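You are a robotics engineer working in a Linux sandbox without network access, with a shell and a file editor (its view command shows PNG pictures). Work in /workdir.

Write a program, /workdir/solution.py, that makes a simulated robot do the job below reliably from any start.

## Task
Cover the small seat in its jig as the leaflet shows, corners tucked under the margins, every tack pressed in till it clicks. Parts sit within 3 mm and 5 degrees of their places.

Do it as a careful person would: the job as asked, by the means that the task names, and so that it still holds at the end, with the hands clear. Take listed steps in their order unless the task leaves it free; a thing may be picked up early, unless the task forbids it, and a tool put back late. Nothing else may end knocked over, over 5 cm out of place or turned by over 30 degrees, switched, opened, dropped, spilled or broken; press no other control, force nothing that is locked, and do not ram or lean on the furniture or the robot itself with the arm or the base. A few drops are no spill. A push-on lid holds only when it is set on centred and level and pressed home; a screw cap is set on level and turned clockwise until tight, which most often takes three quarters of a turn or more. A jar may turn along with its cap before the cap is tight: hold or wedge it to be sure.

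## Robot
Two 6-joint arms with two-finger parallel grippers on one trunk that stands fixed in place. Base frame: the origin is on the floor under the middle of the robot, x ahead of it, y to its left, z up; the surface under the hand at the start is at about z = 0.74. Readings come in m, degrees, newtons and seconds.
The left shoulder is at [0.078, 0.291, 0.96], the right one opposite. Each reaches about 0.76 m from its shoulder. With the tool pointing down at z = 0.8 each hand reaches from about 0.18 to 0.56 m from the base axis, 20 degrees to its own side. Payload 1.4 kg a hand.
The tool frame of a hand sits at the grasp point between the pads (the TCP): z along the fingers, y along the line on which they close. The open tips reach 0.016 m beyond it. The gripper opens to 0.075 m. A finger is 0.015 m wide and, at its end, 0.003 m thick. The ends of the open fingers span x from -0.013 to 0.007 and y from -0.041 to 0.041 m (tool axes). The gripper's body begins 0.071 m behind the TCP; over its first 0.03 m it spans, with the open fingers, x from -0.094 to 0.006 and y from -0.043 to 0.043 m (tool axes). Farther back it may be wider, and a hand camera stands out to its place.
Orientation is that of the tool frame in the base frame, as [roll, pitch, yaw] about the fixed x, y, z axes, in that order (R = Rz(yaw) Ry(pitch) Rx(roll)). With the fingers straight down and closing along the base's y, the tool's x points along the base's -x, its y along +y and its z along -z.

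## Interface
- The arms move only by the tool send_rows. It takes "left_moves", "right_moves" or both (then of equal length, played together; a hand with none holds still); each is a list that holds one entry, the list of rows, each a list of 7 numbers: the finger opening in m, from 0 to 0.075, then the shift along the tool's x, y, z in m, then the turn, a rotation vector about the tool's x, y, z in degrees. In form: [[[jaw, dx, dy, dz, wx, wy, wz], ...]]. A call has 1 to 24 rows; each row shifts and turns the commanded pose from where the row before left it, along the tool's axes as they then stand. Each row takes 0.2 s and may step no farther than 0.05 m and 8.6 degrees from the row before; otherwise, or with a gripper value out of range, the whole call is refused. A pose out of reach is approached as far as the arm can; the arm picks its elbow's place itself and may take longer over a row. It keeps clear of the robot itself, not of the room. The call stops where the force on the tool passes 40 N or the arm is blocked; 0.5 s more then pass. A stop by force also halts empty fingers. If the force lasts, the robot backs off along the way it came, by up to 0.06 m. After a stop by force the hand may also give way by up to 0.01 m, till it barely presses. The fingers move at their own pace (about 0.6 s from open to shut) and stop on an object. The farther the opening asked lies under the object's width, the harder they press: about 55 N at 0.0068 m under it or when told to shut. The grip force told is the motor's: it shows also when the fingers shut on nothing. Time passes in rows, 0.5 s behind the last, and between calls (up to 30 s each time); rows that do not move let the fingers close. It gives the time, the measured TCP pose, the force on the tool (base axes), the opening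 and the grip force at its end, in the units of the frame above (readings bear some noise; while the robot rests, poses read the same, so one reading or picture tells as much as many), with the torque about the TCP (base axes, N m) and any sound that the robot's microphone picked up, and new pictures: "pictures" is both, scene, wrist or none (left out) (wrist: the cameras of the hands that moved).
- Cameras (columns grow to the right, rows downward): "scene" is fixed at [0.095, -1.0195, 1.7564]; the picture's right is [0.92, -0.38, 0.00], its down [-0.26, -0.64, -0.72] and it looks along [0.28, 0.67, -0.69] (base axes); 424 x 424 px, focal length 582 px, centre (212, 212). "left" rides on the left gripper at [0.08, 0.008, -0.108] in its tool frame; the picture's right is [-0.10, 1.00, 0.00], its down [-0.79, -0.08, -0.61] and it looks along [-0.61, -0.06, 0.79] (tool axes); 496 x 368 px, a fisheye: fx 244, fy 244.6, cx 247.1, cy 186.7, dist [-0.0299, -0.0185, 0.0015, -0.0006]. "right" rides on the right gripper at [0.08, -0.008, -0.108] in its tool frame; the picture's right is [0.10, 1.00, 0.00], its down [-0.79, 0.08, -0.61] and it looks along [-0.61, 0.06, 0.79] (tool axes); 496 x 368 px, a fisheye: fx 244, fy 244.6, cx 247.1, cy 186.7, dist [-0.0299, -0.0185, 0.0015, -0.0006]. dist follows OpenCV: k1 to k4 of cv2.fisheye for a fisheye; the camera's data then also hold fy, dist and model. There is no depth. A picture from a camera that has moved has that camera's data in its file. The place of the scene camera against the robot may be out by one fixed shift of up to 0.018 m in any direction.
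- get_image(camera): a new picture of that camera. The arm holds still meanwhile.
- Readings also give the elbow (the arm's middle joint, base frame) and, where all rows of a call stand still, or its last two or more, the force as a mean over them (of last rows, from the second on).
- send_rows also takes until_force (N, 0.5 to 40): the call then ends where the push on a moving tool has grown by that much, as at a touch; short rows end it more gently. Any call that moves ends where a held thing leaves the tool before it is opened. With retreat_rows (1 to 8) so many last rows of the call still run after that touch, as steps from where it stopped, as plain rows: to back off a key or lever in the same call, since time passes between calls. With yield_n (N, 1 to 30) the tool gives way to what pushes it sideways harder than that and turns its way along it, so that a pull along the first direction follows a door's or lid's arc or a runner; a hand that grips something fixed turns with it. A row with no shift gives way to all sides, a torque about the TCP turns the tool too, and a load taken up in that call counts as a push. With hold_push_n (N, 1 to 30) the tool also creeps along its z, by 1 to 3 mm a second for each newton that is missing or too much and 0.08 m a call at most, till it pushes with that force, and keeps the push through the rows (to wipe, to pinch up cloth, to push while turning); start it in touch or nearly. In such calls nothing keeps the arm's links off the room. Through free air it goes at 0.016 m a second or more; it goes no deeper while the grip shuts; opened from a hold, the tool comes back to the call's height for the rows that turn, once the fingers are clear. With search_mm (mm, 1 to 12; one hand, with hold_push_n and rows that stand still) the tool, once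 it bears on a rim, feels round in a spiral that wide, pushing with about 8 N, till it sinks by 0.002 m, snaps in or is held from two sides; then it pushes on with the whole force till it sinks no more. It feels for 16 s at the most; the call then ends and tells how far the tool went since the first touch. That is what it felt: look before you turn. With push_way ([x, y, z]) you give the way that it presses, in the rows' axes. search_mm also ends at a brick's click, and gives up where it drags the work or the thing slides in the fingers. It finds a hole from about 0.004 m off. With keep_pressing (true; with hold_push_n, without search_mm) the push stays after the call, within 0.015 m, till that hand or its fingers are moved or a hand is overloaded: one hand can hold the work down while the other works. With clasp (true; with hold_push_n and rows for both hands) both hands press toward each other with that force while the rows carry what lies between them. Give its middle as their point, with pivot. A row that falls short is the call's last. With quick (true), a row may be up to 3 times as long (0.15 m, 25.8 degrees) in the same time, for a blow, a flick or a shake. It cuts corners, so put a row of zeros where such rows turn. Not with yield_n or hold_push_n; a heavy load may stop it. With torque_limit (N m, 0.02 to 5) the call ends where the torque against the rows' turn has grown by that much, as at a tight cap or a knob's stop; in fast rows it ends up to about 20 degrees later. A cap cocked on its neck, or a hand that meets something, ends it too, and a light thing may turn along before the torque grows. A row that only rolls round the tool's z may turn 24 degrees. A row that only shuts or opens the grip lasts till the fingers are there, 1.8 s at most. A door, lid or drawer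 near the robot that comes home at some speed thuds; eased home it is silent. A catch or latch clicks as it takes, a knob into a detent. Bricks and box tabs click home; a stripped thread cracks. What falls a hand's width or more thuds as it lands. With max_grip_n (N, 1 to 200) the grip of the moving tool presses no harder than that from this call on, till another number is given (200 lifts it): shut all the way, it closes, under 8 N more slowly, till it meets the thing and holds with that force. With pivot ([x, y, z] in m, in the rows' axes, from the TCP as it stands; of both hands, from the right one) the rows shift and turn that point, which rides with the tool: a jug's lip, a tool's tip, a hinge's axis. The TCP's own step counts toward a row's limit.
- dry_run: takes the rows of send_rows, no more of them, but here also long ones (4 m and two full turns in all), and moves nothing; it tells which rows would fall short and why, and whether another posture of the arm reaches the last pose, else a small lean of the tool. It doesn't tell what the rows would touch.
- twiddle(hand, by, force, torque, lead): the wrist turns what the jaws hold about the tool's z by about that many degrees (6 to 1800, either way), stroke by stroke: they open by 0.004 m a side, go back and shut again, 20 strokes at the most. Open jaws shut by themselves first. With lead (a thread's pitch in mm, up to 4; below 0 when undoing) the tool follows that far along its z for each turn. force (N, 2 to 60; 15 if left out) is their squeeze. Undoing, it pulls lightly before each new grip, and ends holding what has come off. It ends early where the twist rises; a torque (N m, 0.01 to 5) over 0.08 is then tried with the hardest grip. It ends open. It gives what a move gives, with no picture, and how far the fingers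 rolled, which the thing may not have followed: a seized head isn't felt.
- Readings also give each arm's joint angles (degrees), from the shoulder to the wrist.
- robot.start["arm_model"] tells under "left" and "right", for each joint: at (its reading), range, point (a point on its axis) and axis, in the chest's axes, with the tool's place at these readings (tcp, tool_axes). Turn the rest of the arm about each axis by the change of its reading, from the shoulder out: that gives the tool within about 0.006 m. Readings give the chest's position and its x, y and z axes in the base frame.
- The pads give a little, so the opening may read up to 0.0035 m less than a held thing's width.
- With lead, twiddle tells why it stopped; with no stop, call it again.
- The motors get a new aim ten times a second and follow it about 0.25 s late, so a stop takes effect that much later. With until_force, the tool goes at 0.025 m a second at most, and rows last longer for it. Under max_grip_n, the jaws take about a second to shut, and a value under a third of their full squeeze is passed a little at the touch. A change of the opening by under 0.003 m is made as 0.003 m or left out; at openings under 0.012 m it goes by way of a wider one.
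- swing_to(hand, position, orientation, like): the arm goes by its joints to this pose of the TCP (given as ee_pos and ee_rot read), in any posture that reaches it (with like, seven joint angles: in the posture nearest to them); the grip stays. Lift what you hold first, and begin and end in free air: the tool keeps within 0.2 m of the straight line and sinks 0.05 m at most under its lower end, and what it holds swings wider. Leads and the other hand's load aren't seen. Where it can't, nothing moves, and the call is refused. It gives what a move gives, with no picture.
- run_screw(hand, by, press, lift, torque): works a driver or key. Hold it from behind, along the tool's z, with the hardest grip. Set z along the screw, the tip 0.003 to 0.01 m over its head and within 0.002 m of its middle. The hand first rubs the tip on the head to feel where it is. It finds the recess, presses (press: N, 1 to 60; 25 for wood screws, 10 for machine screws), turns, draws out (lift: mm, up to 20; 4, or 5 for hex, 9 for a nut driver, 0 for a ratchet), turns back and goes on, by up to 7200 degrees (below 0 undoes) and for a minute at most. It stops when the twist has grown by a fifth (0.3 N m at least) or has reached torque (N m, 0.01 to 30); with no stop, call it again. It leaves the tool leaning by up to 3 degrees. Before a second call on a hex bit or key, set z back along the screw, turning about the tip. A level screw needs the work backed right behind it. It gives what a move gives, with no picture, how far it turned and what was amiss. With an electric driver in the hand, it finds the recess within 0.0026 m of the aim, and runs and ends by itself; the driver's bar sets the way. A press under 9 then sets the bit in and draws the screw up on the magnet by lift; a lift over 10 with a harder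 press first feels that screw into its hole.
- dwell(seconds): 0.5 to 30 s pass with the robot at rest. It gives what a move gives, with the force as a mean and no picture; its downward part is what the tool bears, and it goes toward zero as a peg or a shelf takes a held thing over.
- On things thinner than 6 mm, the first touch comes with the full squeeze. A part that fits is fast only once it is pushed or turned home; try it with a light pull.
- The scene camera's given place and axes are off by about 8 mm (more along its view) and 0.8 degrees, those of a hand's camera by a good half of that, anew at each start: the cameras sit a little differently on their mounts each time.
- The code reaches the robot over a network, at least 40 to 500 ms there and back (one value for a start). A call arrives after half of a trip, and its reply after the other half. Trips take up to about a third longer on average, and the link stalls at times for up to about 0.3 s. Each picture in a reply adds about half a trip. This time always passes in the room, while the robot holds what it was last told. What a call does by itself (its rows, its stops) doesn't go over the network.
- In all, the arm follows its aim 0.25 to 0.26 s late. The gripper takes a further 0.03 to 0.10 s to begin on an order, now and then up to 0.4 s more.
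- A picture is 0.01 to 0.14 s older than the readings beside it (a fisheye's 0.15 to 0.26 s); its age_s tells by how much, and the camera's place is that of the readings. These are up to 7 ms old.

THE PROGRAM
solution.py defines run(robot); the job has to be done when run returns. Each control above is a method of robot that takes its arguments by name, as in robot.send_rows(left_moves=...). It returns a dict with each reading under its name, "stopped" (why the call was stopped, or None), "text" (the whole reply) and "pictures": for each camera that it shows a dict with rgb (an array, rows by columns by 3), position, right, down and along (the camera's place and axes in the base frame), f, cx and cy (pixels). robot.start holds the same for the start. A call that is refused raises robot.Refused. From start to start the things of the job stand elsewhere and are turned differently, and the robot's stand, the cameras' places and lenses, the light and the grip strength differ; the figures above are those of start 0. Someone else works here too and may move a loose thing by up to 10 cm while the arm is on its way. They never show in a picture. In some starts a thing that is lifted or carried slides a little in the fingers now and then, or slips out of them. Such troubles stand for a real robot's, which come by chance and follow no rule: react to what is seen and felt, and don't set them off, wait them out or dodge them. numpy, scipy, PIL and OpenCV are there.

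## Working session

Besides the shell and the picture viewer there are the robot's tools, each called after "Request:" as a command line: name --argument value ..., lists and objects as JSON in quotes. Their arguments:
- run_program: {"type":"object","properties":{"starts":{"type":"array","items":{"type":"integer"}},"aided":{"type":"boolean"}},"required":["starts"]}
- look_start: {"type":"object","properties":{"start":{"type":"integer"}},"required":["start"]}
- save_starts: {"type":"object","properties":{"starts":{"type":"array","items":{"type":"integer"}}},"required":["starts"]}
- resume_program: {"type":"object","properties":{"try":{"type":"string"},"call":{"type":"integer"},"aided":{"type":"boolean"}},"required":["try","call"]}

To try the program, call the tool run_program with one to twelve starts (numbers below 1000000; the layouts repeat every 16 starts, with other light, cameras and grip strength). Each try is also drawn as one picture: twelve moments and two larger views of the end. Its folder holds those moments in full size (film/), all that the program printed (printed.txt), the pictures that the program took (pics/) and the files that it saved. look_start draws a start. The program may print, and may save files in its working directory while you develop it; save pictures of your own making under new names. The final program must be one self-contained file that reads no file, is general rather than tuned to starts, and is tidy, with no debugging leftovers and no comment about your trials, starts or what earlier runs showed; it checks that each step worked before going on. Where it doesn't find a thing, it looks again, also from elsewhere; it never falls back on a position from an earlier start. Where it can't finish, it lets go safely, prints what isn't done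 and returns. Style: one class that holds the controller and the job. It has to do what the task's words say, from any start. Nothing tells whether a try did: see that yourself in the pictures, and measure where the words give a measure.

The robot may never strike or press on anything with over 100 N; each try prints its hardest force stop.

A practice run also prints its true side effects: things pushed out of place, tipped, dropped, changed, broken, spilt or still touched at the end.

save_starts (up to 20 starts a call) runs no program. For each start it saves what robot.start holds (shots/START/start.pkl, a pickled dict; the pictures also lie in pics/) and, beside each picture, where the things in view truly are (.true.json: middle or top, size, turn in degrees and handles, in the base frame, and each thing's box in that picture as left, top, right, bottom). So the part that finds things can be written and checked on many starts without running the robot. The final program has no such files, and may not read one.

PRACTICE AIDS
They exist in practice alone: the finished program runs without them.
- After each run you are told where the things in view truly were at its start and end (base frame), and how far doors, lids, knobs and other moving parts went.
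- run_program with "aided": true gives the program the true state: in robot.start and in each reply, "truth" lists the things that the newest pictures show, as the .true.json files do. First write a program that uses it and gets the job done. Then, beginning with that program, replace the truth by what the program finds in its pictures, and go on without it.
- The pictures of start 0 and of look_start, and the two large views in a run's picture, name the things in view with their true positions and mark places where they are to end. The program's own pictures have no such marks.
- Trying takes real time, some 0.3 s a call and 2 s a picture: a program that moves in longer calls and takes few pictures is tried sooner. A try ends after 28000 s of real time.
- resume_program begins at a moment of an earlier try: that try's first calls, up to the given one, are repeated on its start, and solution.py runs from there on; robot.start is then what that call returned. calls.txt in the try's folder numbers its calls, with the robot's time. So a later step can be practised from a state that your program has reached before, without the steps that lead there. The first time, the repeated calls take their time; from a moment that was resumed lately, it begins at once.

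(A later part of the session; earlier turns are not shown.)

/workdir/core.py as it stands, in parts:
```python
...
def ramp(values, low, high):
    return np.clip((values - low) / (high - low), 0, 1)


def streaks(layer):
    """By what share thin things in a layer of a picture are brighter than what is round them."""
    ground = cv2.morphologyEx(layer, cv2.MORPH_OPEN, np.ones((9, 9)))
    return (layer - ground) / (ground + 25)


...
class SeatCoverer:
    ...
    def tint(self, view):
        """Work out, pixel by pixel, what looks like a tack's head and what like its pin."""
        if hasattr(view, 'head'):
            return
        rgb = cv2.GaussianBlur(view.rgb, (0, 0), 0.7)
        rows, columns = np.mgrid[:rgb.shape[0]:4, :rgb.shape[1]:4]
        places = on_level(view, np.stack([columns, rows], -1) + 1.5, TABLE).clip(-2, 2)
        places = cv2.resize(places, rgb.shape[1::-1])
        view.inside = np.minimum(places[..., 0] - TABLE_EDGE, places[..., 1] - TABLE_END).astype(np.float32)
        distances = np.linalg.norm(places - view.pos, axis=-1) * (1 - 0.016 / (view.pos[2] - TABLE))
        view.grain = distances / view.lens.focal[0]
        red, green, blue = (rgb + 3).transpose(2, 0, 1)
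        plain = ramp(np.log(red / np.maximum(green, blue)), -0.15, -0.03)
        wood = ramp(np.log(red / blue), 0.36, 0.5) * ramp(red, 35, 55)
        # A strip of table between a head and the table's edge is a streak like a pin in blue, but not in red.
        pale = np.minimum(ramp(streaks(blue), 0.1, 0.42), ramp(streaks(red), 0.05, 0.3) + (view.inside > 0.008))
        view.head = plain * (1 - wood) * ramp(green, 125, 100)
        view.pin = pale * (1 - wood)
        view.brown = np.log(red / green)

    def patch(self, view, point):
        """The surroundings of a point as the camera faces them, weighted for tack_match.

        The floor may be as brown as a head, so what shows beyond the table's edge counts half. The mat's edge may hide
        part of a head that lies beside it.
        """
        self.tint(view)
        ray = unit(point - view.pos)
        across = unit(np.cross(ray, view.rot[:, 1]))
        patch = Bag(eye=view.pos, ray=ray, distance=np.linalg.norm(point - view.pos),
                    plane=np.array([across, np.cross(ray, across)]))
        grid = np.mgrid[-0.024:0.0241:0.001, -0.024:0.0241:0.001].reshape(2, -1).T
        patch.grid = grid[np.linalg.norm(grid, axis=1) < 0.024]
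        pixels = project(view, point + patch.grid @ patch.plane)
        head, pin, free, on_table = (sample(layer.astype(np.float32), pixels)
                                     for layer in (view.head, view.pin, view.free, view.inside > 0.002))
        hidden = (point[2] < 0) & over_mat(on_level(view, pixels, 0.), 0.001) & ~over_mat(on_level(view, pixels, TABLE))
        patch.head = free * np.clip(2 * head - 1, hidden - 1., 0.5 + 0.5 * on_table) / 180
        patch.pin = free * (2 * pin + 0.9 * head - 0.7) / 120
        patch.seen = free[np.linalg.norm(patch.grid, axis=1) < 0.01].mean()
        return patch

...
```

```bash
cd /workdir && sed -n 1680,2022p core.py
```

```text
        last = None
        for turned in np.roll([0, 60, -60], -int(tack.tries > 1) * int(tack.tries)):
            place = tack.head
            view = self.view_ground(place, 0.17, turned)
            if view is None:
                continue
            tack = min(self.tacks, key=lambda other: np.linalg.norm(other.head - place), default=None)
            if tack is None or np.linalg.norm(tack.head - place) > 0.03:
                raise Trouble('a tack isn\'t where it was')
            self.note(self.active, 'inspect', tack, round(tack.score, 2), round(bearing(tack.axis)))
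            plain = tack.score > 0.9 and abs(tack.axis[2]) < 0.1 and unit(view.pos - tack.head)[2] > 0.9
            if plain or last is not None and last.axis @ tack.axis > 0.98:
                return tack
            last = tack
        raise Trouble('it isn\'t clear how a tack lies')

    def take_tack(self, arm, tack, grasp):
        """Take a tack and note its pose in the tool's axes."""
        self.use(arm)
        over = grasp.pos + (0.032 if tack.axis[2] > 0.5 else 0.026) * UP
        self.travel(arm, over, grasp.rot, jaw=grasp.jaw)
        self.close_in(arm, over, grasp.rot, within=0.003)
        view = self.look(arm)
        patch = self.patch(view, tack.head)
        hidden = patch.seen < 0.45 or patch.ray[2] > -0.6
        again = tack if hidden else self.fit_tack(view, project(view, tack.head), like=tack)
        if again.score < 0.45 or np.linalg.norm(again.head - tack.head) > (0.009 if again.score > 0.8 else 0.006):
            raise Trouble('a tack has moved')
        self.note(arm, 'again', again, grasp.kind, round(again.score, 2), np.round((again.head - tack.head) * 1000, 1))
        pos = grasp.pos + again.head - tack.head
        self.settle(arm, pos + (0.018 if tack.axis[2] > 0.5 else 0.012) * UP, grasp.rot, rows=2)
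        self.steer(arm, pos, grasp.rot, rows=5)
        self.grip(arm, 0., 25)
        if abs(arm.width - GRIP_WIDTHS[grasp.kind]) > 0.0017:
            raise Trouble('the fingers don\'t get hold of a tack')
        self.tacks = [other for other in self.tacks if other is not tack]
        arm.held = held = self.in_hand(Bag(head=again.head, axis=tack.axis), *self.tool(arm))
        held.width, held.tries, held.mishaps = arm.width, tack.tries, 0
        if grasp.kind != 'ends':
            held.head[1], held.axis = 0, unit(held.axis * [1, 0, 1])
        self.nudge(arm, 0.025 * UP)
        self.note(arm, 'lifted', held, np.round(held.head * 1000, 1))
        self.check_hold(arm, 'tack', held.width - 0.002)

    @staticmethod
    def in_hand(tack, pos, rot):
        return Bag(head=rot.T @ (tack.head - pos), axis=rot.T @ tack.axis)

    def lay_down(self, arm, places):
        """Lay the held tack down at the first of some places that suits the way it is held; returns that place."""
        for place in chain(islice(places, 40), self.lay_bys(None, self.tool(arm)[0])):
            pose = self.lay_pose(arm, arm.held, place, 0.0015)
            if pose is not None:
                break
        else:
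            raise Trouble('there is no room to lay a tack down')
        self.travel(arm, pose[0] + 0.02 * UP, pose[1])
        self.check_hold(arm, 'tack', arm.held.width - 0.002)
        self.steer(arm, *pose, rows=4)
        place.tries, arm.held = arm.held.tries, None
        self.tacks.append(place)
        self.let_go(arm, arm.width + 0.012)
        return place

    def plan_shift(self, tack):
        """The arm and the grasp that take a tack, and lay-bys for it, at best those of an arm with eyelets to fill."""
        pin_down = Bag(head=np.array([0., 0., 0.009]), axis=attitude(0, 90 - STEEP).T @ -UP)
        arms = self.nearest_arms(tack.head)
        grasps = {(grasp.kind, grasp.yaw, grasp.pitch): grasp
                  for grasp in sorted(self.grasps(tack), key=lambda grasp: grasp.merit)
                  if lay_pitches(self.in_hand(tack, grasp.pos, grasp.rot))}
        ways = sorted(product(grasps.values(), arms), key=lambda way: (way[1] is not arms[0]) - way[0].merit)
        ways = list(islice(((grasp, arm) for grasp, arm in ways if self.reaches(arm, grasp.pos, grasp.rot, 0.032)
                            and self.clearance(grasp.pos + 0.026 * UP, grasp.rot, grasp.jaw) > 0.003), 24))
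        ways = ways[min(max(tack.tries - 2, 0), len(ways) // 2):]
        users = [arm for arm in arms if self.choose_hole(arm, pin_down) is not None]
        everyone, self.tacks = self.tacks, [other for other in self.tacks if other is not tack]
        try:
            for user in users + [None]:
                places = self.lay_bys(user, tack.head)
                for grasp, arm in ways:
                    places, trials = tee(places)
                    held = self.in_hand(tack, grasp.pos, grasp.rot)
                    if any(self.lay_pose(arm, held, place) for place in islice(trials, 40)):
                        self.note(arm, 'shift', grasp.kind, round(grasp.yaw), grasp.pitch, round(grasp.merit, 1), user and user.side)
                        return arm, grasp, places
        finally:
            self.tacks = everyone
        raise Trouble('neither hand can get at a tack')

    def hole_place(self, index):
        """The mouth of an eyelet, as far over toward the hole beneath as is of use."""
        hole = self.on_part(self.ply.part, PLY_HOLES[index])
        eyelets = np.vstack([self.on_part(flap.part, flap.eyelets) for flap in self.margins])
        eyelet = eyelets[np.linalg.norm(eyelets - hole, axis=1).argmin()]
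        return np.r_[(0.6 * hole + 0.4 * eyelet)[:2], RIM + 0.001]

    def insert_pose(self, arm, held, index):
        """The tool's pose that has a held tack's point at the mouth of an eyelet, or None."""
        hole, pitch = self.hole_place(index), min(np.degrees(np.arctan2(held.axis[0], held.axis[2])), 53)
        for turned in (0, 15, -15, 30, -30, 45, -45):
            rot = attitude(self.radial(arm, hole) + turned, pitch)
            pos = hole - rot @ (held.head + PIN_END * held.axis)
            if (self.clearance(pos - 0.009 * UP, rot, 0.027, RIM) > 0.003 and self.stretch(arm, pos, rot) < 0.503
                    and self.reaches(arm, pos - 0.01 * UP, rot, 0.06)):
                return pos, rot
        return None

    def choose_hole(self, arm, held):
        """The empty eyelet that an arm should fill next: its own side and the back come first."""
        side = 1 if arm.side == 'left' else -1
        order = np.argsort(-PLY_HOLES @ [0.7, side, 0] + 0.3 * self.misses)
        return next((int(i) for i in order if self.holes[i] == 'empty' and self.insert_pose(arm, held, i)), None)

    def insert_tack(self, arm, index):
        """Stand the held tack in an eyelet, feeling round for the opening."""
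        held = arm.held
        pos, rot = self.insert_pose(arm, held, index) or (None, None)
        self.goal(arm, pos, rot)
        self.travel(arm, pos + 0.05 * UP, rot)
        self.look(arm)
        self.note(arm, 'carried', held, index)
        mouth = self.hole_place(index) - rot @ (held.head + PIN_END * held.axis)
        ahead = unit(rot[:, 2] * [1, 1, 0])
        for along, aside in FEELERS:
            self.check_hold(arm, 'tack', held.width - 0.002)
            pos = mouth + along * ahead + aside * np.cross(UP, ahead)
            self.settle(arm, pos + 0.004 * UP, rot, rows=2 if along or aside else 5)
            self.note(arm, 'over', held, np.round(self.hole_place(index) * 1000, 1))
            self.steer(arm, pos - 0.005 * UP, rot, rows=4)
            if self.tool(arm)[0][2] > pos[2] - 0.003:
                self.ease(arm, np.zeros(3), np.zeros(3), rows=10, swirl=0.002)
            if self.tool(arm)[0][2] < pos[2] - 0.003:
                self.ease(arm, -0.006 * UP, np.zeros(3), rows=6, swirl=0.001)
            self.note(arm, 'tried', held, round((pos[2] - self.tool(arm)[0][2]) * 1000, 1))
            if self.tool(arm)[0][2] < pos[2] - 0.007 or arm.width < held.width - 0.002:
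                arm.held = None
                if self.holes[index] == 'empty':
                    self.holes[index] = 'standing'
                self.let_go(arm, 0.026, 0.025)
                return
        self.misses[index] += 1
        raise Trouble('a tack doesn\'t go into its eyelet')

    def stand_tack(self, tack):
        """Bring a loose tack into an empty eyelet, by way of a lay-by if it lies awkwardly."""
        for _ in range(3):
            tack = self.inspect(tack)
            for arm in self.nearest_arms(tack.head):
                grasp = self.steep_grasp(arm, tack)
                index = grasp and self.choose_hole(arm, self.in_hand(tack, grasp.pos, grasp.rot))
                if index is not None:
                    self.take_tack(arm, tack, grasp)
                    self.insert_tack(arm, index)
                    return
            arm, grasp, places = self.plan_shift(tack)
            self.take_tack(arm, tack, grasp)
            tack = self.lay_down(arm, places)
        raise Trouble('a tack doesn\'t come to lie right')

    def press_plan(self, index):
        """The arm and the steepest pose that has the ends of its shut fingers on a tack's head."""
        top = np.r_[self.hole_place(index)[:2], TACK_TOP]
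        ways = product(self.arms.values(), (5, 15, 22, 28, 33, 38, 43, 48, 53), (0, 20, -20))
        for arm, pitch, turned in sorted(ways, key=lambda way: way[1] + 12 * (way[0] is not self.active)):
            rot = attitude(self.radial(arm, top) + turned, pitch)
            points = SHUT_FINGERS @ rot.T
            pos = top - points[points[:, 2] < points[:, 2].min() + 0.0003].mean(0)
            if (self.stretch(arm, pos, rot) < 0.495 and self.reaches(arm, pos - 0.01 * UP, rot, 0.045)
                    and self.clearance(pos + 0.006 * UP, rot, 0.) > 0.004 and self.clearance(pos, rot, None) > 0.006):
                self.note(arm, 'press', index, arm.side, pitch, turned)
                return arm, pos, rot
        raise Trouble('neither hand can press a tack')

    def shows_head(self, view, index):
        """Whether a picture shows a tack's head on an eyelet; None where it can't tell."""
        head = np.r_[self.hole_place(index)[:2], TACK_TOP - HEAD_HALF]
        patch = self.patch(view, head)
        if patch.seen < 0.6 or patch.distance > 0.27 or patch.ray[2] > -0.5:
            return None
        score = tack_match(patch, head[None], -UP[None])[0]
        self.note(self.active, 'standing', index, round(score, 2))
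        return bool(score > 0)

    def miss_tack(self, index):
        """Note that an eyelet has lost its tack, which may lie close by."""
        self.holes[index] = 'empty'
        self.misses[index] += 1
        self.tacks.append(Bag(head=self.hole_place(index) + HEAD_RADIUS * UP, axis=UP, ground=RIM, score=0, tries=0))

    def press_tack(self, index):
        """Press a standing tack till it clicks.

        The foam gives under a slow push, so the push is a brisk one. Leaning fingers tend to skid ahead, so they aim at
        the near side of the head and draw back a little.
        """
        arm, pos, rot = self.press_plan(index)
        self.use(arm)
        lean = rot[:, 2] * [1, 1, 0]
        for gap, further in RUN_UPS:
            self.travel(arm, pos + 0.025 * UP, rot, jaw=0.)
            if self.shows_head(self.look(arm), index) is False:
                self.miss_tack(index)
                raise Trouble('a tack doesn\'t stand in its eyelet')
            if self.holes[index] == 'home':
                return
            self.settle(arm, pos + gap * UP - 0.0105 * lean + further * unit(lean), rot, within=0.0012)
            start, axes = arm.aim
            rows = self.rows_to(arm, start - (0.06 + gap) * (UP + 0.4 * self.heading @ lean), axes, 0.15)
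            self.send(arm, rows + self.rows_to(arm, start + 0.01 * UP, axes, 0.15), rest=2, quick=True)
            self.note(arm, 'jab', gap)
            self.loosen()
            if self.reply['stopped']:
                self.let_go(arm, 0., 0.02)
        if self.holes[index] != 'home':
            self.misses[index] += 1
            raise Trouble('a tack doesn\'t click')

    def recover(self):
        """After a mishap: lay down a tack that is still held, or note about where it fell, and draw the hand up."""
        arm = self.active
        held = arm.held
        if held is not None and arm.width > 0.0012:
            held.mishaps += 1
            if held.mishaps < 4:
                self.draw_up(arm, 0.025)
                self.lay_down(arm, self.lay_bys(arm, self.tool(arm)[0]))
                return
            self.nudge(arm, -self.tool(arm)[0][2] * UP, until_force=10)
        if held is not None:
            below = np.r_[self.tool(arm)[0][:2], 0]
            below[2] = self.ground_under(below) + HEAD_RADIUS
            self.tacks.append(Bag(head=below, axis=UP, ground=0., score=0, tries=0))
        arm.held = None
        self.let_go(arm, min(arm.width + 0.01, 0.075) if arm.jaw < arm.width - 0.002 else arm.jaw, 0.025)

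    def check_tacks(self):
        """Look over the seat for a head on every eyelet."""
        unchecked = list(range(len(self.holes)))
        for index in range(len(self.holes)):
            view = self.look_at(self.hole_place(index) * [0.5, 0.5, 1]) if index in unchecked else None
            for other in list(unchecked) if view else ():
                shows = self.shows_head(view, other)
                if shows is not None:
                    unchecked.remove(other)
                    if not shows:
                        self.miss_tack(other)
        return all(state == 'home' for state in self.holes)

    def set_tacks(self):
        searches = 0
        for _ in range(90):
            tacks = [tack for tack in self.tacks if tack.tries <= 2 * searches]
            standing = [i for i, state in enumerate(self.holes) if state == 'standing' and self.misses[i] < 4]
            try:
                if self.active.held is not None:
                    self.recover()
                elif standing:
                    self.press_tack(standing[0])
                elif 'empty' not in self.holes:
                    if self.check_tacks():
                        return
                    if 'empty' not in self.holes:
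                        break
                elif tacks:
                    side = 1 if self.active.side == 'left' else -1
                    tack = min(tacks, key=lambda t: t.tries + abs(t.head[1]) + 0.8 * (side * t.head[1] < -0.05))
                    tack.tries += 1
                    self.stand_tack(tack)
                elif searches < 6:
                    searches += 1
                    self.seek_tacks(searches - 1)
                else:
                    break
            except Trouble as trouble:
                print(f'{trouble}; going on')
                self.attempt(self.recover)
        raise Trouble(f'only {self.holes.count("home")} of the {len(self.holes)} tacks have clicked')

    @staticmethod
    def attempt(step, *arguments):
        try:
            step(*arguments)
        except Trouble as trouble:
            print(trouble)

    # ---------------------------------------------------------------- the job

    def slide_seat(self):
        """Take the ply by its finger holes and slide the whole seat to the middle of the jig."""
        plan = self.plan_carry(self.ply, self.foam.seated * UP, 0.)
        if plan is None:
            raise Trouble('neither arm can take the ply')
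        arm, held, _ = plan
        self.use(arm)
        self.take_slab(arm, self.ply, held)
        pos, rot = self.tool(arm)
        offset = DRAG + [self.fit[self.ply.part][0], (pos + rot @ held.pos)[1], 0.]
        for _ in range(5):
            miss = (pos - offset - self.tool(arm)[0]) * [1, 1, 0]
            if np.linalg.norm(miss) < 0.0005 or np.linalg.norm(self.lag(arm)) > 0.012 or self.reply['stopped']:
                break
            self.nudge(arm, miss, rest=2)
            self.note(arm, 'nudged', np.round(miss * 1000, 1), np.round((self.tool(arm)[0] - pos) * 1000, 1), np.round(self.lag(arm) * 1000, 1), self.reply[arm.side + '_contact_force'])
        self.note(arm, 'slid', offset, self.tool(arm)[0] - pos)
        for thing in [self.ply] + self.margins:
            self.fit[thing.part][:2] += (self.tool(arm)[0] - pos)[:2]

    def centre_seat(self):
        """Folding and pressing shove the seat about in its jig; bring it back, and check the tacks once more."""
        for _ in range(3):
            self.note(self.active, 'found', self.fit[self.ply.part])
            if np.linalg.norm(self.fit[self.ply.part][:2] + DRAG[:2]) < 0.0012:
                break
            self.attempt(self.slide_seat)
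            self.let_go(self.active, 0.053)
            self.loosen()
            self.set_tacks()
        if np.linalg.norm(self.fit[self.ply.part][:2]) > 0.003:
            raise Trouble('the seat doesn\'t sit in the middle of its jig')

    def prepare(self):
        self.find_jig()
        self.survey()
        self.seat_slab(self.foam)
        self.foam.part = None  # The ply is about to hide it, so it is a landmark no more.
        self.seat_slab(self.ply)
        self.fold_flaps(self.corners)
        self.ply.covered = True
        self.fold_flaps(self.margins)

    def run(self):
        try:
            self.prepare()
            self.set_tacks()
            self.centre_seat()
            print('The seat is covered, and all ten tacks have clicked.')
        except Exception as trouble:
            print(f'Not done: {trouble}.')
            if self.active is not None:
                self.attempt(self.recover)
        if self.active is not None:
            self.attempt(self.park, self.active)
```

```bash
cd /workdir && for f in t101.py t100.py t91.py t94.py t73.py t96.py devq.py dev_full.py o.sh; do echo "=== $f"; cat $f; done; nproc; ls runs | tail -5
```

```text
=== t101.py
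from t100 import *
T={236:np.array([-0.225,0.239,-0.004]),291:np.array([-0.225,0.292,-0.004])}
ims=[]
for n,names in ((227,['532_left','538_right','548_left','554_right']),(259,['522_left','527_right','538_left','543_right'])):
    s,V=load(n)
    for name in names:
        v=V[name]; vars(v).pop('head',None)
        for k,c in T.items():
            if k==236 and name[:3] not in('532','538','522','527') or (n,name,k)==(259,'538_left',236): continue
            ax=tack_axis({236:158,291:168}[k],0); like=Bag(head=c-0.007*ax,axis=ax,ground=TABLE)
            t=s.fit_tack(v,project(v,like.head),like=like); print(n,name,len(v.marks),k,round(t.score,2),((t.head-like.head)*1000).round(1))
            if 'right' in name:
                c=project(v,like.head); r=26;K=4.5; W=int((2*r+1)*K); g=lambda im:cv2.resize(cv2.getRectSubPix(im.astype(np.float32),(2*r+1,2*r+1),tuple(map(float,c))),(W,W),interpolation=cv2.INTER_CUBIC)
                a=(255*(g(v.rgb)/220).clip(0,1)**0.6).astype(np.uint8); b=(255*np.dstack([g(v.head),g(v.pin),0.5*g(v.inside>0.002)]).clip(0,1)).astype(np.uint8)
                f=lambda P:((project(v,P)-c+r+0.5)*K-0.5).round().astype(np.int32); y=np.linspace(-0.03,0.03,9)+like.head[1]
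                cv2.polylines(a,[f(np.c_[0*y+MAT_FRONT,y,0*y]),f(np.c_[0*y-0.2378,y,0*y+TABLE]),f(like.head+np.outer([0.004,0.018],ax))],False,(255,255,0))
                ims.append(np.vstack([a,b]))
tile(ims,6)
=== t100.py
from devq import *
def load(n):
    V,d=pickle.load(open(f'q{n}.pkl','rb')); s=Q.__new__(Q); vars(s).update(d)
    s.boxes={'fixtures':FIXTURES}; s.ply.covered=True
    for f in s.margins: s.set_flap(f,91.3,1.5); s.boxes.pop(f.name)
    s.ply.part=s.new_part(np.r_[0,0,0.043,0,0,0],[1e-3]*6)
    s.note=lambda *a: print('   ',a[0].side,a[1:])
    return s,V
if __name__=='__main__':
    s,V=load(227)
    for head,yaw,rise in [((-0.2185,0.236,-0.004),158,0),((-0.218,0.291,-0.004),168,0)]:
        t=Bag(head=np.array(head),axis=tack_axis(yaw,rise),ground=TABLE,tries=1,score=1); s.tacks=[t]
        print(head,yaw,rise)
        for g in sorted(s.grasps(t),key=lambda g:-g.merit):
            ok=[a.side for a in s.arms.values() if s.reaches(a,g.pos,g.rot,0.032)]
            if ok: print('  ',g.kind,round(wrap(g.yaw)),g.pitch,g.jaw,round(g.merit,1),((g.pos-t.head)*1000).round(),ok,lay_pitches(s.in_hand(t,g.pos,g.rot))[:2],round(s.clearance(g.pos+0.026*UP,g.rot,g.jaw)*1000,1))
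        try: s.plan_shift(t)
        except Trouble as e: print(e)
=== t91.py
import sys,glob,time,copy
from devx import *
from collections import Counter
s=X.__new__(X); vars(s).update(pickle.load(open('runs/057_start110/vs.pkl','rb'))[0])
res=[];ims=[]
for o in pickle.load(open(os.environ.get('SET','edge.pkl'),'rb')):
    v=copy.copy(o.view); v.rgb=v.rgb.astype(np.float32)
    c=project(v,o.loc); keep=np.zeros_like(v.free); cv2.circle(keep,tuple(int(u) for u in c),60,1,-1); v.free=v.free*keep
    m=min(s.see_tacks(v),key=lambda k:np.linalg.norm(k.head+0.007*k.axis-o.loc),default=None)
    e=np.linalg.norm(m.head+0.007*m.axis-o.loc) if m else 1
    kind='miss' if e>0.02 else 'wrongkind' if (m.axis[2]>0.85)!=o.up else 'off' if e>0.005 else 'ok'
    res.append((o.close,o.up,kind,e,m.score if m else 0))
    if kind!='ok':
        t=m or s.fit_tack(v,c)
        print(o.name,o.close,'up' if o.up else 'lying',kind,(o.loc*1000).round(),round(t.score,2),t.axis.round(2) if t.score else '',round(e*1000,1))
        r=26; g=lambda im:cv2.resize(cv2.getRectSubPix(im.astype(np.float32),(2*r+1,2*r+1),tuple(map(float,c))),(130,130),interpolation=cv2.INTER_CUBIC)
        a=(255*(g(v.rgb)/220).clip(0,1)**0.6).astype(np.uint8); b=(255*np.dstack([g(v.head),g(v.pin),0.5*g(v.inside>0.002)]).clip(0,1)).astype(np.uint8)
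        cv2.putText(a,o.name,(0,12),0,0.42,(255,255,0)); ims.append(np.vstack([a,b]))
print(sorted(Counter(r[:3] for r in res).items()),'err',round(np.mean([r[3] for r in res if r[0] and r[2]=='ok'])*1000,2),'score',np.percentile([r[4] for r in res if r[0] and r[2]=='ok'],[5,25,50]).round(2))
if ims: tile(ims,10)
=== t94.py
import sys,glob,time,copy
from devx import *
s=X.__new__(X); vars(s).update(pickle.load(open('runs/057_start110/vs.pkl','rb'))[0])
ims=[]
for d in pickle.load(open('phantoms.pkl','rb')):
    v=d.view; v.rgb=v.rgb.astype(np.float32); A=[t['loc'] for t in d.truth]
    for k in s.see_tacks(v):
        if k.head[2]<0.03 and k.head[0]<MAT_BACK and min([np.linalg.norm(k.head-a) for a in A],default=1)>0.025:
            c=project(v,k.head); r=26; g=lambda im:cv2.resize(cv2.getRectSubPix(im.astype(np.float32),(2*r+1,2*r+1),tuple(map(float,c))),(100,100),interpolation=cv2.INTER_CUBIC)
            a=(255*(g(v.rgb)/220).clip(0,1)**0.6).astype(np.uint8); b=(255*np.dstack([g(v.head),g(v.pin),0.5*g(v.inside>0.002)]).clip(0,1)).astype(np.uint8)
            cv2.putText(a,f'{d.run[9:]} {k.score:.2f}',(0,12),0,0.42,(255,255,0)); cv2.putText(a,'%d %d %s'%(*(k.head[:2]*1000),'U' if k.axis[2]>.9 else 'L'),(0,95),0,0.42,(255,255,0)); ims.append(np.vstack([a,b]))
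print(len(ims)); tile(ims,14)
=== t73.py
import sys,glob,time
from devx import *
s=X.__new__(X); vars(s).update(pickle.load(open('runs/057_start110/vs.pkl','rb'))[0])
res=[]
for f in sorted(glob.glob('ds/0*.pkl')):
    for d in pickle.load(open(f,'rb')):
        v=d.view; v.rgb=v.rgb.astype(np.float32)
        T=[t for t in d.truth if t['loc'][2]<0.03]
        found=s.see_tacks(v)
        for t in T:
            near=np.linalg.norm((t['loc']-d.place)[:2])<(0.04 if d.distance<0.2 else 0.12)
            if not near or not sample(v.free,project(v,t['loc'][None]))[0]: continue
            m=min(found,key=lambda k:np.linalg.norm(k.head+0.007*k.axis-t['loc']),default=None)
            e=np.linalg.norm(m.head+0.007*m.axis-t['loc']) if m else 1
            up=t['tilt']>160
            if e>0.02: kind='miss'
            elif (m.axis[2]>0.85)!=up: kind='wrongkind'
            elif e>0.005: kind='off'
            else: kind='ok'
            res.append((d.distance<0.2,up,kind,d.run,d.n,round(m.score,2) if m else 0,e))
        A=[t['loc'] for t in d.truth]
        for k in found:
            if k.head[2]<0.03 and k.head[0]<MAT_BACK and min([np.linalg.norm(k.head-a) for a in A],default=1)>0.025: res.append((d.distance<0.2,False,'phantom',d.run,d.n,round(k.score,2),0))
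from collections import Counter
print(sorted(Counter(r[:3] for r in res).items()))
print('err',np.mean([r[6] for r in res if r[0] and r[2]=='ok'])*1000)
print(Counter((r[2],r[1],r[3][:3]+r[3][9:]) for r in res if r[0] and r[2]!='ok'))
pickle.dump(res,open('ds/res_'+sys.argv[1]+'.pk','wb'))
=== t96.py
from devq import *
run=sys.argv[1]
s=Q(run); V={v.name:v for v in s.views()}
pickle.dump((V,{k:v for k,v in vars(s).items() if k!='robot'}),open(f'q{run.split("start")[1]}.pkl','wb'))
print(s.origin,len(V),list(V)[-8:])
=== devq.py
from devx import *
import glob,json
class Q(SeatCoverer):
    "rebuilds the calibration of an unaided run from its pictures"
    def __init__(s,run):
        start=pickle.load(open(f'/workdir/shots/{run.split("start")[-1]}/start.pkl','rb'))
        s.files=[f[:-5] for f in sorted(glob.glob(f'/workdir/runs/{run}/pics/*.json'),key=lambda f:int(os.path.basename(f).split('_')[0])) if '/000_' not in f]
        num=lambda f:int(os.path.basename(f).split('_')[0])
        s.files=[f for f,g in zip(s.files,s.files[1:]+['/0_']) if num(g)!=num(f)+1]
        SeatCoverer.__init__(s,Bag(start=start)); s.k=0
    def travel(s,*a,**k): pass
    def picture(s,arm=None):
        f=s.files[s.k]; s.k+=1; s.name=os.path.basename(f); arm=s.arms[s.name.split('_')[1]]
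        j=json.load(open(f+'.json')); j['rgb']=cv2.imread(f+'.png')[...,::-1].copy()
        rot=squared(np.array([j[k] for k in ('right','down','along')]).T)@arm.camera_rot.T; pos=np.array(j['position'])-rot@arm.camera_pos
        wrist=pos-0.2*rot[:,2]-0.044*rot[:,0]-arm.points[0]; sign=np.sign(arm.axes[0,2])
        q=np.clip([sign*np.radians(bearing(wrist)),0.6,1.4,0.9,1.57,-sign*np.radians(wrap(bearing([rot[1,1],-rot[0,1]])-bearing(wrist)))],arm.low,arm.high)
        wide=Bag(**{**vars(arm),'low':arm.low-0.3,'high':arm.high+0.3})
        q=inverse(wide,pos,rot,q)
        if q is None: return None
        arm.now=Bag(q=q,lag=np.zeros(6),pos=pos,rot=rot); arm.width=0.06; s.active=arm
        return s.make_view(arm,j)
    def tip_marks(s,v): return []
    def views(s):
        s.find_jig()
        for f in s.margins: f.part=None
        while s.k<len(s.files):
            v=s.picture()
            if v is None: continue
            if s.k>30 and s.k%5==0: s.loosen()
            s.learn(v,s.find_marks(v)); v.name=s.name; yield v
=== dev_full.py
import sys; sys.path.insert(0,'/workdir')
from devx import *
import time
class Y(X):
    def prepare(s): X.prepare(s); s.slabs(); s.save('folded')
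    def centre_seat(s): s.save('tacked'); X.centre_seat(s)
def job(r):
    s=Y(r); VERB[0]=0
    try: s.run()
    finally: say(s.holes,'cpu',round(time.process_time()),'t',s.reply['time_s']); s.save('end')
def run(robot): main(robot,job)
=== o.sh
#!/bin/bash
# show out.txt of a run
for d in runs/$1*; do echo "== $d"; cat $d/out.txt | grep -v '^  File\|^    [a-z~^]\|^Trace\|^ *[~^]*$' | sed 's/drilled s/ply/; s/firm foam/foam/; s/\.0,/,/g; s/\.0\]/]/g; s/  */ /g' | cut -c1-${2:-200} | sed -n "${3:-1,400}p"; done
2
064_start236
064_start238
064_start239
064_start243
064_start259
```

```bash
cd /workdir && cp core.py old_core16.py && python - <<'E'
s=open('core.py').read()
s=s.replace("""        pale = np.minimum(ramp(streaks(blue), 0.1, 0.42), ramp(streaks(red), 0.05, 0.3) + (view.inside > 0.008))
""","""        at_edge = (view.inside > -0.003) & (view.inside < 0.008)
        pale = np.minimum(ramp(streaks(blue), 0.1, 0.42), ramp(streaks(red), 0.05, 0.3) + ~at_edge)
""")
s=s.replace("np.clip(2 * head - 1, hidden - 1., 0.5 + 0.5 * on_table)","np.clip(2 * head - 1, 1.5 * hidden - 1, 0.5 + 0.5 * on_table)")
open('core.py','w').write(s)
E
python t101.py; python t91.py | tail -8; python t94.py
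```

```text
227 532_left 4 236 1.4 [ 0. -0.  0.]
227 532_left 4 291 1.26 [-0.6  0.7  0. ]
227 538_right 4 236 1.26 [-2.5  0.9  0. ]
227 538_right 4 291 1.35 [-1.9  0.5  0. ]
227 548_left 5 291 1.42 [-0.5 -0.   0. ]
227 554_right 3 291 1.12 [-2.9  0.6  0. ]
259 522_left 4 236 1.37 [ 0.4 -0.   0. ]
259 522_left 4 291 1.28 [-0.1  0.5  0. ]
259 527_right 4 236 1.17 [-2.6  1.4  0. ]
259 527_right 4 291 1.24 [-1.8  1.4  0. ]
259 538_left 4 291 1.42 [-0.6 -0.   0. ]
259 543_right 2 291 1.0 [-2.3  0.6  0. ]
051_15_176 False lying off [-222.  157.   -4.] 1.03 [-0.93  0.36  0.  ] 5.9
211_306 False up wrongkind [-230. -274.   -1.] 0.87 [-1.  -0.1  0. ] 8.2
211_353 True up wrongkind [-230. -274.   -1.] 1.14 [-0.95  0.31  0.  ] 7.4
211_363 False up wrongkind [-230. -274.   -1.] 0.77 [-0.75 -0.66  0.  ] 13.6
211_379 False up miss [-237. -277.   -1.] 1.09 [0. 0. 1.] 1000
211_728 False up miss [-237. -277.   -1.] 0.78 [-0.58 -0.81  0.  ] 1000
211_778 False up miss [-237. -277.   -1.] 0.75 [-0.64  0.77  0.  ] 1000
[((False, False, 'off'), 2), ((False, False, 'ok'), 20), ((False, True, 'miss'), 3), ((False, True, 'ok'), 9), ((False, True, 'wrongkind'), 2), ((True, False, 'off'), 1), ((True, False, 'ok'), 45), ((True, True, 'ok'), 17), ((True, True, 'wrongkind'), 1)] err 1.22 score [1.   1.17 1.27]
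31
```

View /workdir/v/a.png

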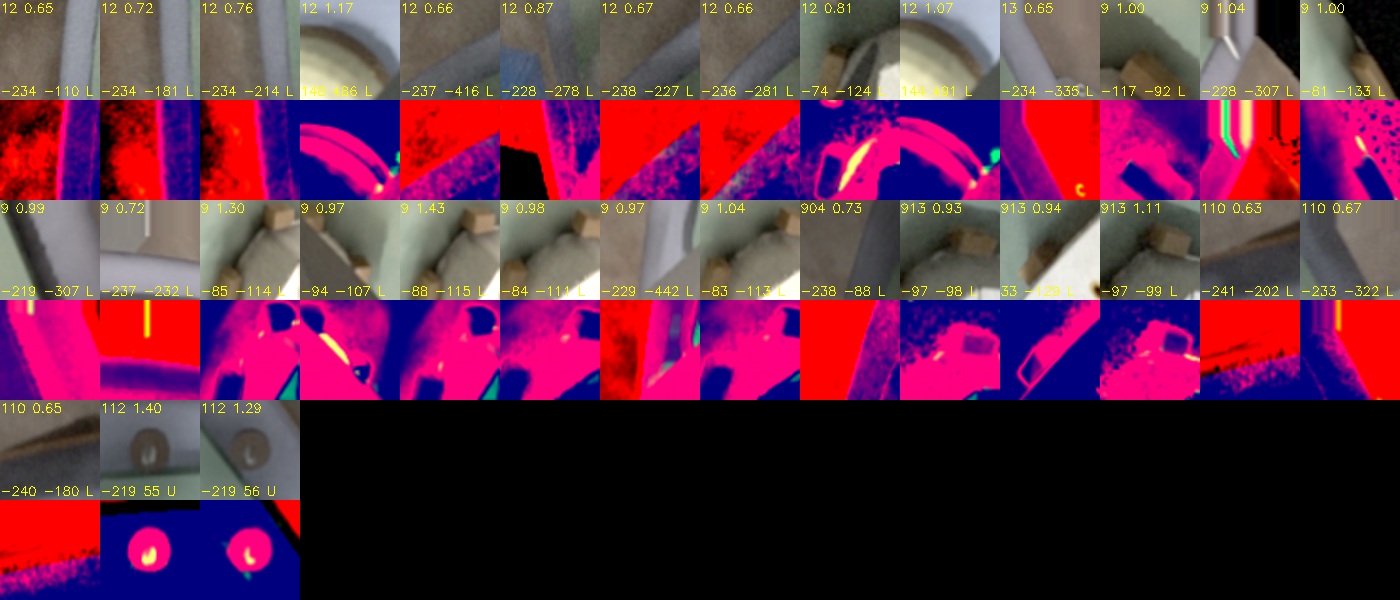

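```bash
cd /workdir && python t101.py >/dev/null && cp v/a.png v/b.png
```

```text
(no output)
```

View /workdir/v/b.png

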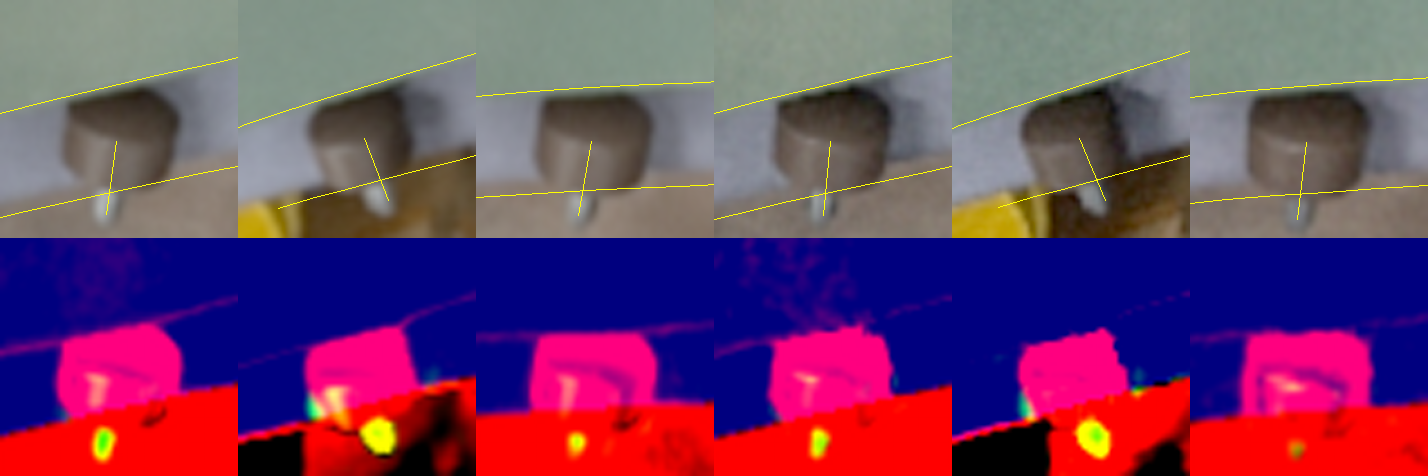

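```bash
cd /workdir && python t100.py; cd runs/064_start259; ls; cat printed.txt; grep -n -i 'left the\|slip\|thud' calls.txt | head; sed -n 1,3p calls.txt | cut -c1-300
```

```text
(-0.2185, 0.236, -0.004) 158 0
   pin 158 15 0.014 2.4 [-10.   4.  12.] ['right'] [15, 0] 16.2
   pin 158 15 0.014 2.4 [-13.   5.  12.] ['right'] [15, 0] 17.4
   pin 158 15 0.009 2.3 [-13.   5.  12.] ['right'] [15, 0] 16.8
   pin 158 15 0.009 2.3 [-10.   4.  12.] ['right'] [15, 0] 15.6
   pin 158 30 0.014 2.2 [-11.   4.  11.] ['right'] [30, 15] 17.7
   pin 158 30 0.009 2.1 [-11.   4.  11.] ['right'] [30, 15] 17.2
   pin 158 40 0.014 2.0 [-10.   4.  10.] ['right'] [40, 47] 18.5
   pin 158 30 0.014 1.9 [-8.  3. 11.] ['right'] [30, 15] 16.2
   pin 158 40 0.009 1.4 [-10.   4.  10.] ['right'] [40, 47] 18.0
   pin 158 47 0.014 1.1 [-9.  4. 10.] ['right'] [47, 40] 19.0
   pin 158 40 0.014 1.1 [-7.  3. 10.] ['right'] [40, 47] 16.8
   pin 158 47 0.009 0.8 [-9.  4. 10.] ['right'] [47, 40] 18.5
   pin 158 30 0.009 0.8 [-8.  3. 11.] ['right'] [30, 15] 15.6
   pin 158 15 0.014 0.7 [-7.  3. 12.] ['right'] [15, 0] 15.6
   pin -22 0 0.014 0.6 [-19.   7.  12.] ['left', 'right'] [0, 15] 18.4
   pin 158 47 0.014 0.2 [-6.  2. 10.] ['right'] [47, 40] 17.2
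   head 158 0 0.022 0.1 [-3. -4. 10.] ['right'] [0, 15] 11.8
   pin -22 0 0.014 -0.0 [-16.   6.  12.] ['left', 'right'] [0, 15] 17.2
   pin 158 0 0.014 -0.0 [-9.  4. 12.] ['right'] [0, 15] 6.7
   pin 158 0 0.009 -0.1 [-9.  4. 12.] ['right'] [0, 15] 6.7
   head 158 15 0.022 -0.2 [ 0. -2. 10.] ['right'] [15, 0] 13.9
   head 158 15 0.022 -0.3 [-0. -4. 10.] ['right'] [15, 0] 13.4
   head 158 0 0.022 -0.3 [-2. -3. 10.] ['right'] [0, 15] 12.3
   head 158 15 0.022 -0.4 [-1. -5. 10.] ['right'] [15, 0] 12.9
   pin 158 30 0.014 -0.4 [-6.  2. 11.] ['right'] [30, 15] 15.1
   pin 158 40 0.009 -0.6 [-7.  3. 10.] ['right'] [40, 47] 16.2
   pin 158 15 0.009 -0.7 [-7.  3. 12.] ['right'] [15, 0] 15.0
   head 158 0 0.022 -0.8 [-2. -1. 10.] ['right'] [0, 15] 12.8
   head 158 15 0.022 -0.9 [ 1. -0. 10.] ['right'] [15, 0] 14.8
   pin -22 0 0.014 -0.9 [-13.   5.  12.] ['left', 'right'] [0, 15] 15.8
   pin 158 40 0.014 -1.0 [-4.  2. 10.] ['right'] [40, 47] 15.5
   pin 158 0 0.014 -1.1 [-12.   5.  12.] ['right'] [0, 15] 4.4
   pin -22 -15 0.014 -1.1 [-11.   4.  12.] ['left', 'right'] [-15, 0] 15.9
   head 158 30 0.022 -1.2 [ 1. -6. 10.] ['right'] [30, 15] 12.9
   pin 158 0 0.009 -1.2 [-12.   5.  12.] ['right'] [0, 15] 4.4
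   pin -22 -15 0.014 -1.2 [-17.   7.  12.] ['left', 'right'] [-15, 0] 17.9
   pin -22 -15 0.014 -1.2 [-14.   6.  12.] ['left', 'right'] [-15, 0] 16.7
   pin 158 30 0.009 -1.2 [-6.  2. 11.] ['right'] [30, 15] 14.5
   pin 158 47 0.014 -1.3 [-3.  1. 10.] ['right'] [47, 40] 15.8
   head 158 40 0.022 -1.4 [ 2. -6.  9.] ['right'] [40, 47] 12.9
   pin -22 0 0.009 -1.4 [-16.   6.  12.] ['left', 'right'] [0, 15] 16.6
   pin -22 0 0.009 -1.4 [-19.   7.  12.] ['left', 'right'] [0, 15] 17.8
   pin 158 40 0.009 -1.4 [-4.  2. 10.] ['right'] [40, 47] 14.9
   head 158 0 0.022 -1.5 [-1.  0. 10.] ['right'] [0, 15] 13.5
   head 158 47 0.022 -1.5 [ 3. -7.  8.] ['right'] [47, 40] 12.9
   head 158 30 0.022 -1.6 [ 2. -4. 10.] ['right'] [30, 15] 13.4
   pin 158 47 0.009 -1.7 [-3.  1. 10.] ['right'] [47, 40] 15.3
   pin 158 47 0.009 -1.7 [-6.  2. 10.] ['right'] [47, 40] 16.7
   pin -22 -15 0.009 -1.8 [-17.   7.  12.] ['left', 'right'] [-15, 0] 17.4
   pin -22 -15 0.009 -1.8 [-11.   4.  12.] ['left', 'right'] [-15, 0] 15.3
   head 158 40 0.022 -1.8 [ 3. -5.  9.] ['right'] [40, 47] 13.4
   pin -22 0 0.009 -1.9 [-13.   5.  12.] ['left', 'right'] [0, 15] 15.2
   head 158 47 0.022 -2.0 [ 4. -5.  8.] ['right'] [47, 40] 13.4
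   pin -22 -15 0.009 -2.2 [-14.   6.  12.] ['left', 'right'] [-15, 0] 16.1
    right ('shift', 'pin', 158, 15, 2.4, 'left')
(-0.218, 0.291, -0.004) 168 0
   pin 168 15 0.014 2.4 [-11.   2.  12.] ['right'] [15, 0] 16.2
   pin 168 15 0.014 2.4 [-14.   3.  12.] ['right'] [15, 0] 17.4
   pin 168 15 0.009 2.3 [-14.   3.  12.] ['right'] [15, 0] 16.8
   pin 168 15 0.009 2.3 [-11.   2.  12.] ['right'] [15, 0] 15.6
   head 168 0 0.022 0.9 [-2. -5. 10.] ['right'] [0, 15] 12.9
   pin 168 15 0.014 0.7 [-8.  2. 12.] ['right'] [15, 0] 15.6
   head 168 0 0.022 0.7 [-2. -3. 10.] ['right'] [0, 15] 13.4
   pin -12 0 0.014 0.6 [-20.   4.  12.] ['left', 'right'] [0, -15] 18.4
   head 168 0 0.022 0.4 [-1. -2. 10.] ['right'] [0, 15] 13.9
   head 168 15 0.022 0.1 [-0. -5. 10.] ['right'] [15, 0] 12.9
   pin 168 0 0.014 0.1 [-13.   3.  12.] ['right'] [0, 15] 5.3
   head 168 0 0.022 0.1 [-1.  0. 10.] ['right'] [0, 15] 14.8
   pin 168 0 0.009 0.0 [-13.   3.  12.] ['right'] [0, 15] 5.3
   head 168 15 0.028 0.0 [ 1. -0. 10.] ['right'] [15, 0] 16.4
   pin -12 0 0.014 -0.0 [-17.   4.  12.] ['left', 'right'] [0, -15] 17.2
   pin 168 0 0.014 -0.0 [-10.   2.  12.] ['right'] [0, 15] 7.8
   head 168 15 0.022 -0.1 [ 0. -4. 10.] ['right'] [15, 0] 13.4
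   pin 168 0 0.009 -0.1 [-10.   2.  12.] ['right'] [0, 15] 7.8
   head 168 15 0.022 -0.1 [ 1. -0. 10.] ['right'] [15, 0] 14.8
   head 168 15 0.022 -0.2 [ 1. -2. 10.] ['right'] [15, 0] 13.9
   head 168 15 0.022 -0.2 [ 1.  2. 10.] ['right'] [15, 0] 13.9
   head 168 15 0.022 -0.3 [ 2.  3. 10.] ['right'] [15, 0] 13.4
   head 168 0 0.028 -0.4 [-1.  0. 10.] ['right'] [0, 15] 15.2
   head 168 0 0.022 -0.4 [-1.  2. 10.] ['right'] [0, 15] 13.9
   head 168 15 0.022 -0.5 [ 2.  5. 10.] ['right'] [15, 0] 12.9
   pin 168 15 0.009 -0.7 [-8.  2. 12.] ['right'] [15, 0] 15.0
   head 168 0 0.022 -0.8 [-0.  4. 10.] ['right'] [0, 15] 13.4
   pin -12 0 0.014 -0.9 [-14.   3.  12.] ['left', 'right'] [0, -15] 15.8
   head 168 15 0.022 -0.9 [ 3. -6. 10.] ['right'] [15, 0] 12.9
   pin -12 -15 0.014 -1.1 [-12.   2.  12.] ['left'] [-15, -30] 15.9
   pin -12 -15 0.014 -1.2 [-14.   3.  12.] ['left'] [-15, -30] 16.7
   pin -12 -15 0.014 -1.2 [-17.   4.  12.] ['left'] [-15, -30] 17.9
   head 168 15 0.022 -1.2 [ 3. -4. 10.] ['right'] [15, 0] 13.4
   head 168 0 0.022 -1.2 [ 0.  5. 10.] ['right'] [0, 15] 12.9
   pin -12 0 0.009 -1.4 [-17.   4.  12.] ['left', 'right'] [0, -15] 16.6
   pin -12 0 0.009 -1.4 [-20.   4.  12.] ['left', 'right'] [0, -15] 17.8
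   pin -12 -15 0.009 -1.8 [-17.   4.  12.] ['left'] [-15, -30] 17.4
   pin -12 -15 0.009 -1.8 [-12.   2.  12.] ['left'] [-15, -30] 15.3
   pin -12 0 0.009 -1.9 [-14.   3.  12.] ['left', 'right'] [0, -15] 15.2
   pin -12 -15 0.009 -2.2 [-14.   3.  12.] ['left'] [-15, -30] 16.1
    right ('shift', 'pin', 168, 15, 2.4, 'left')
calls.txt
film
film.png
pics
printed.txt
solution.py
the fingers don't get hold of the foam; looking again
stopped in row 21 (right hand): the held thing left the tool; going on
a tack isn't where it was; going on
the fingers don't get hold of a tack; going on
stopped in row 11 (right hand): the held thing left the tool; going on
a tack isn't where it was; going on
a tack isn't where it was; going on
a tack isn't where it was; going on
a tack isn't where it was; going on
a tack isn't where it was; going on
a tack isn't where it was; going on
Not done: only 9 of the 10 tacks have clicked.
1 5.4 s send_rows
2 6.7 s send_rows
3 8.5 s send_rows
```

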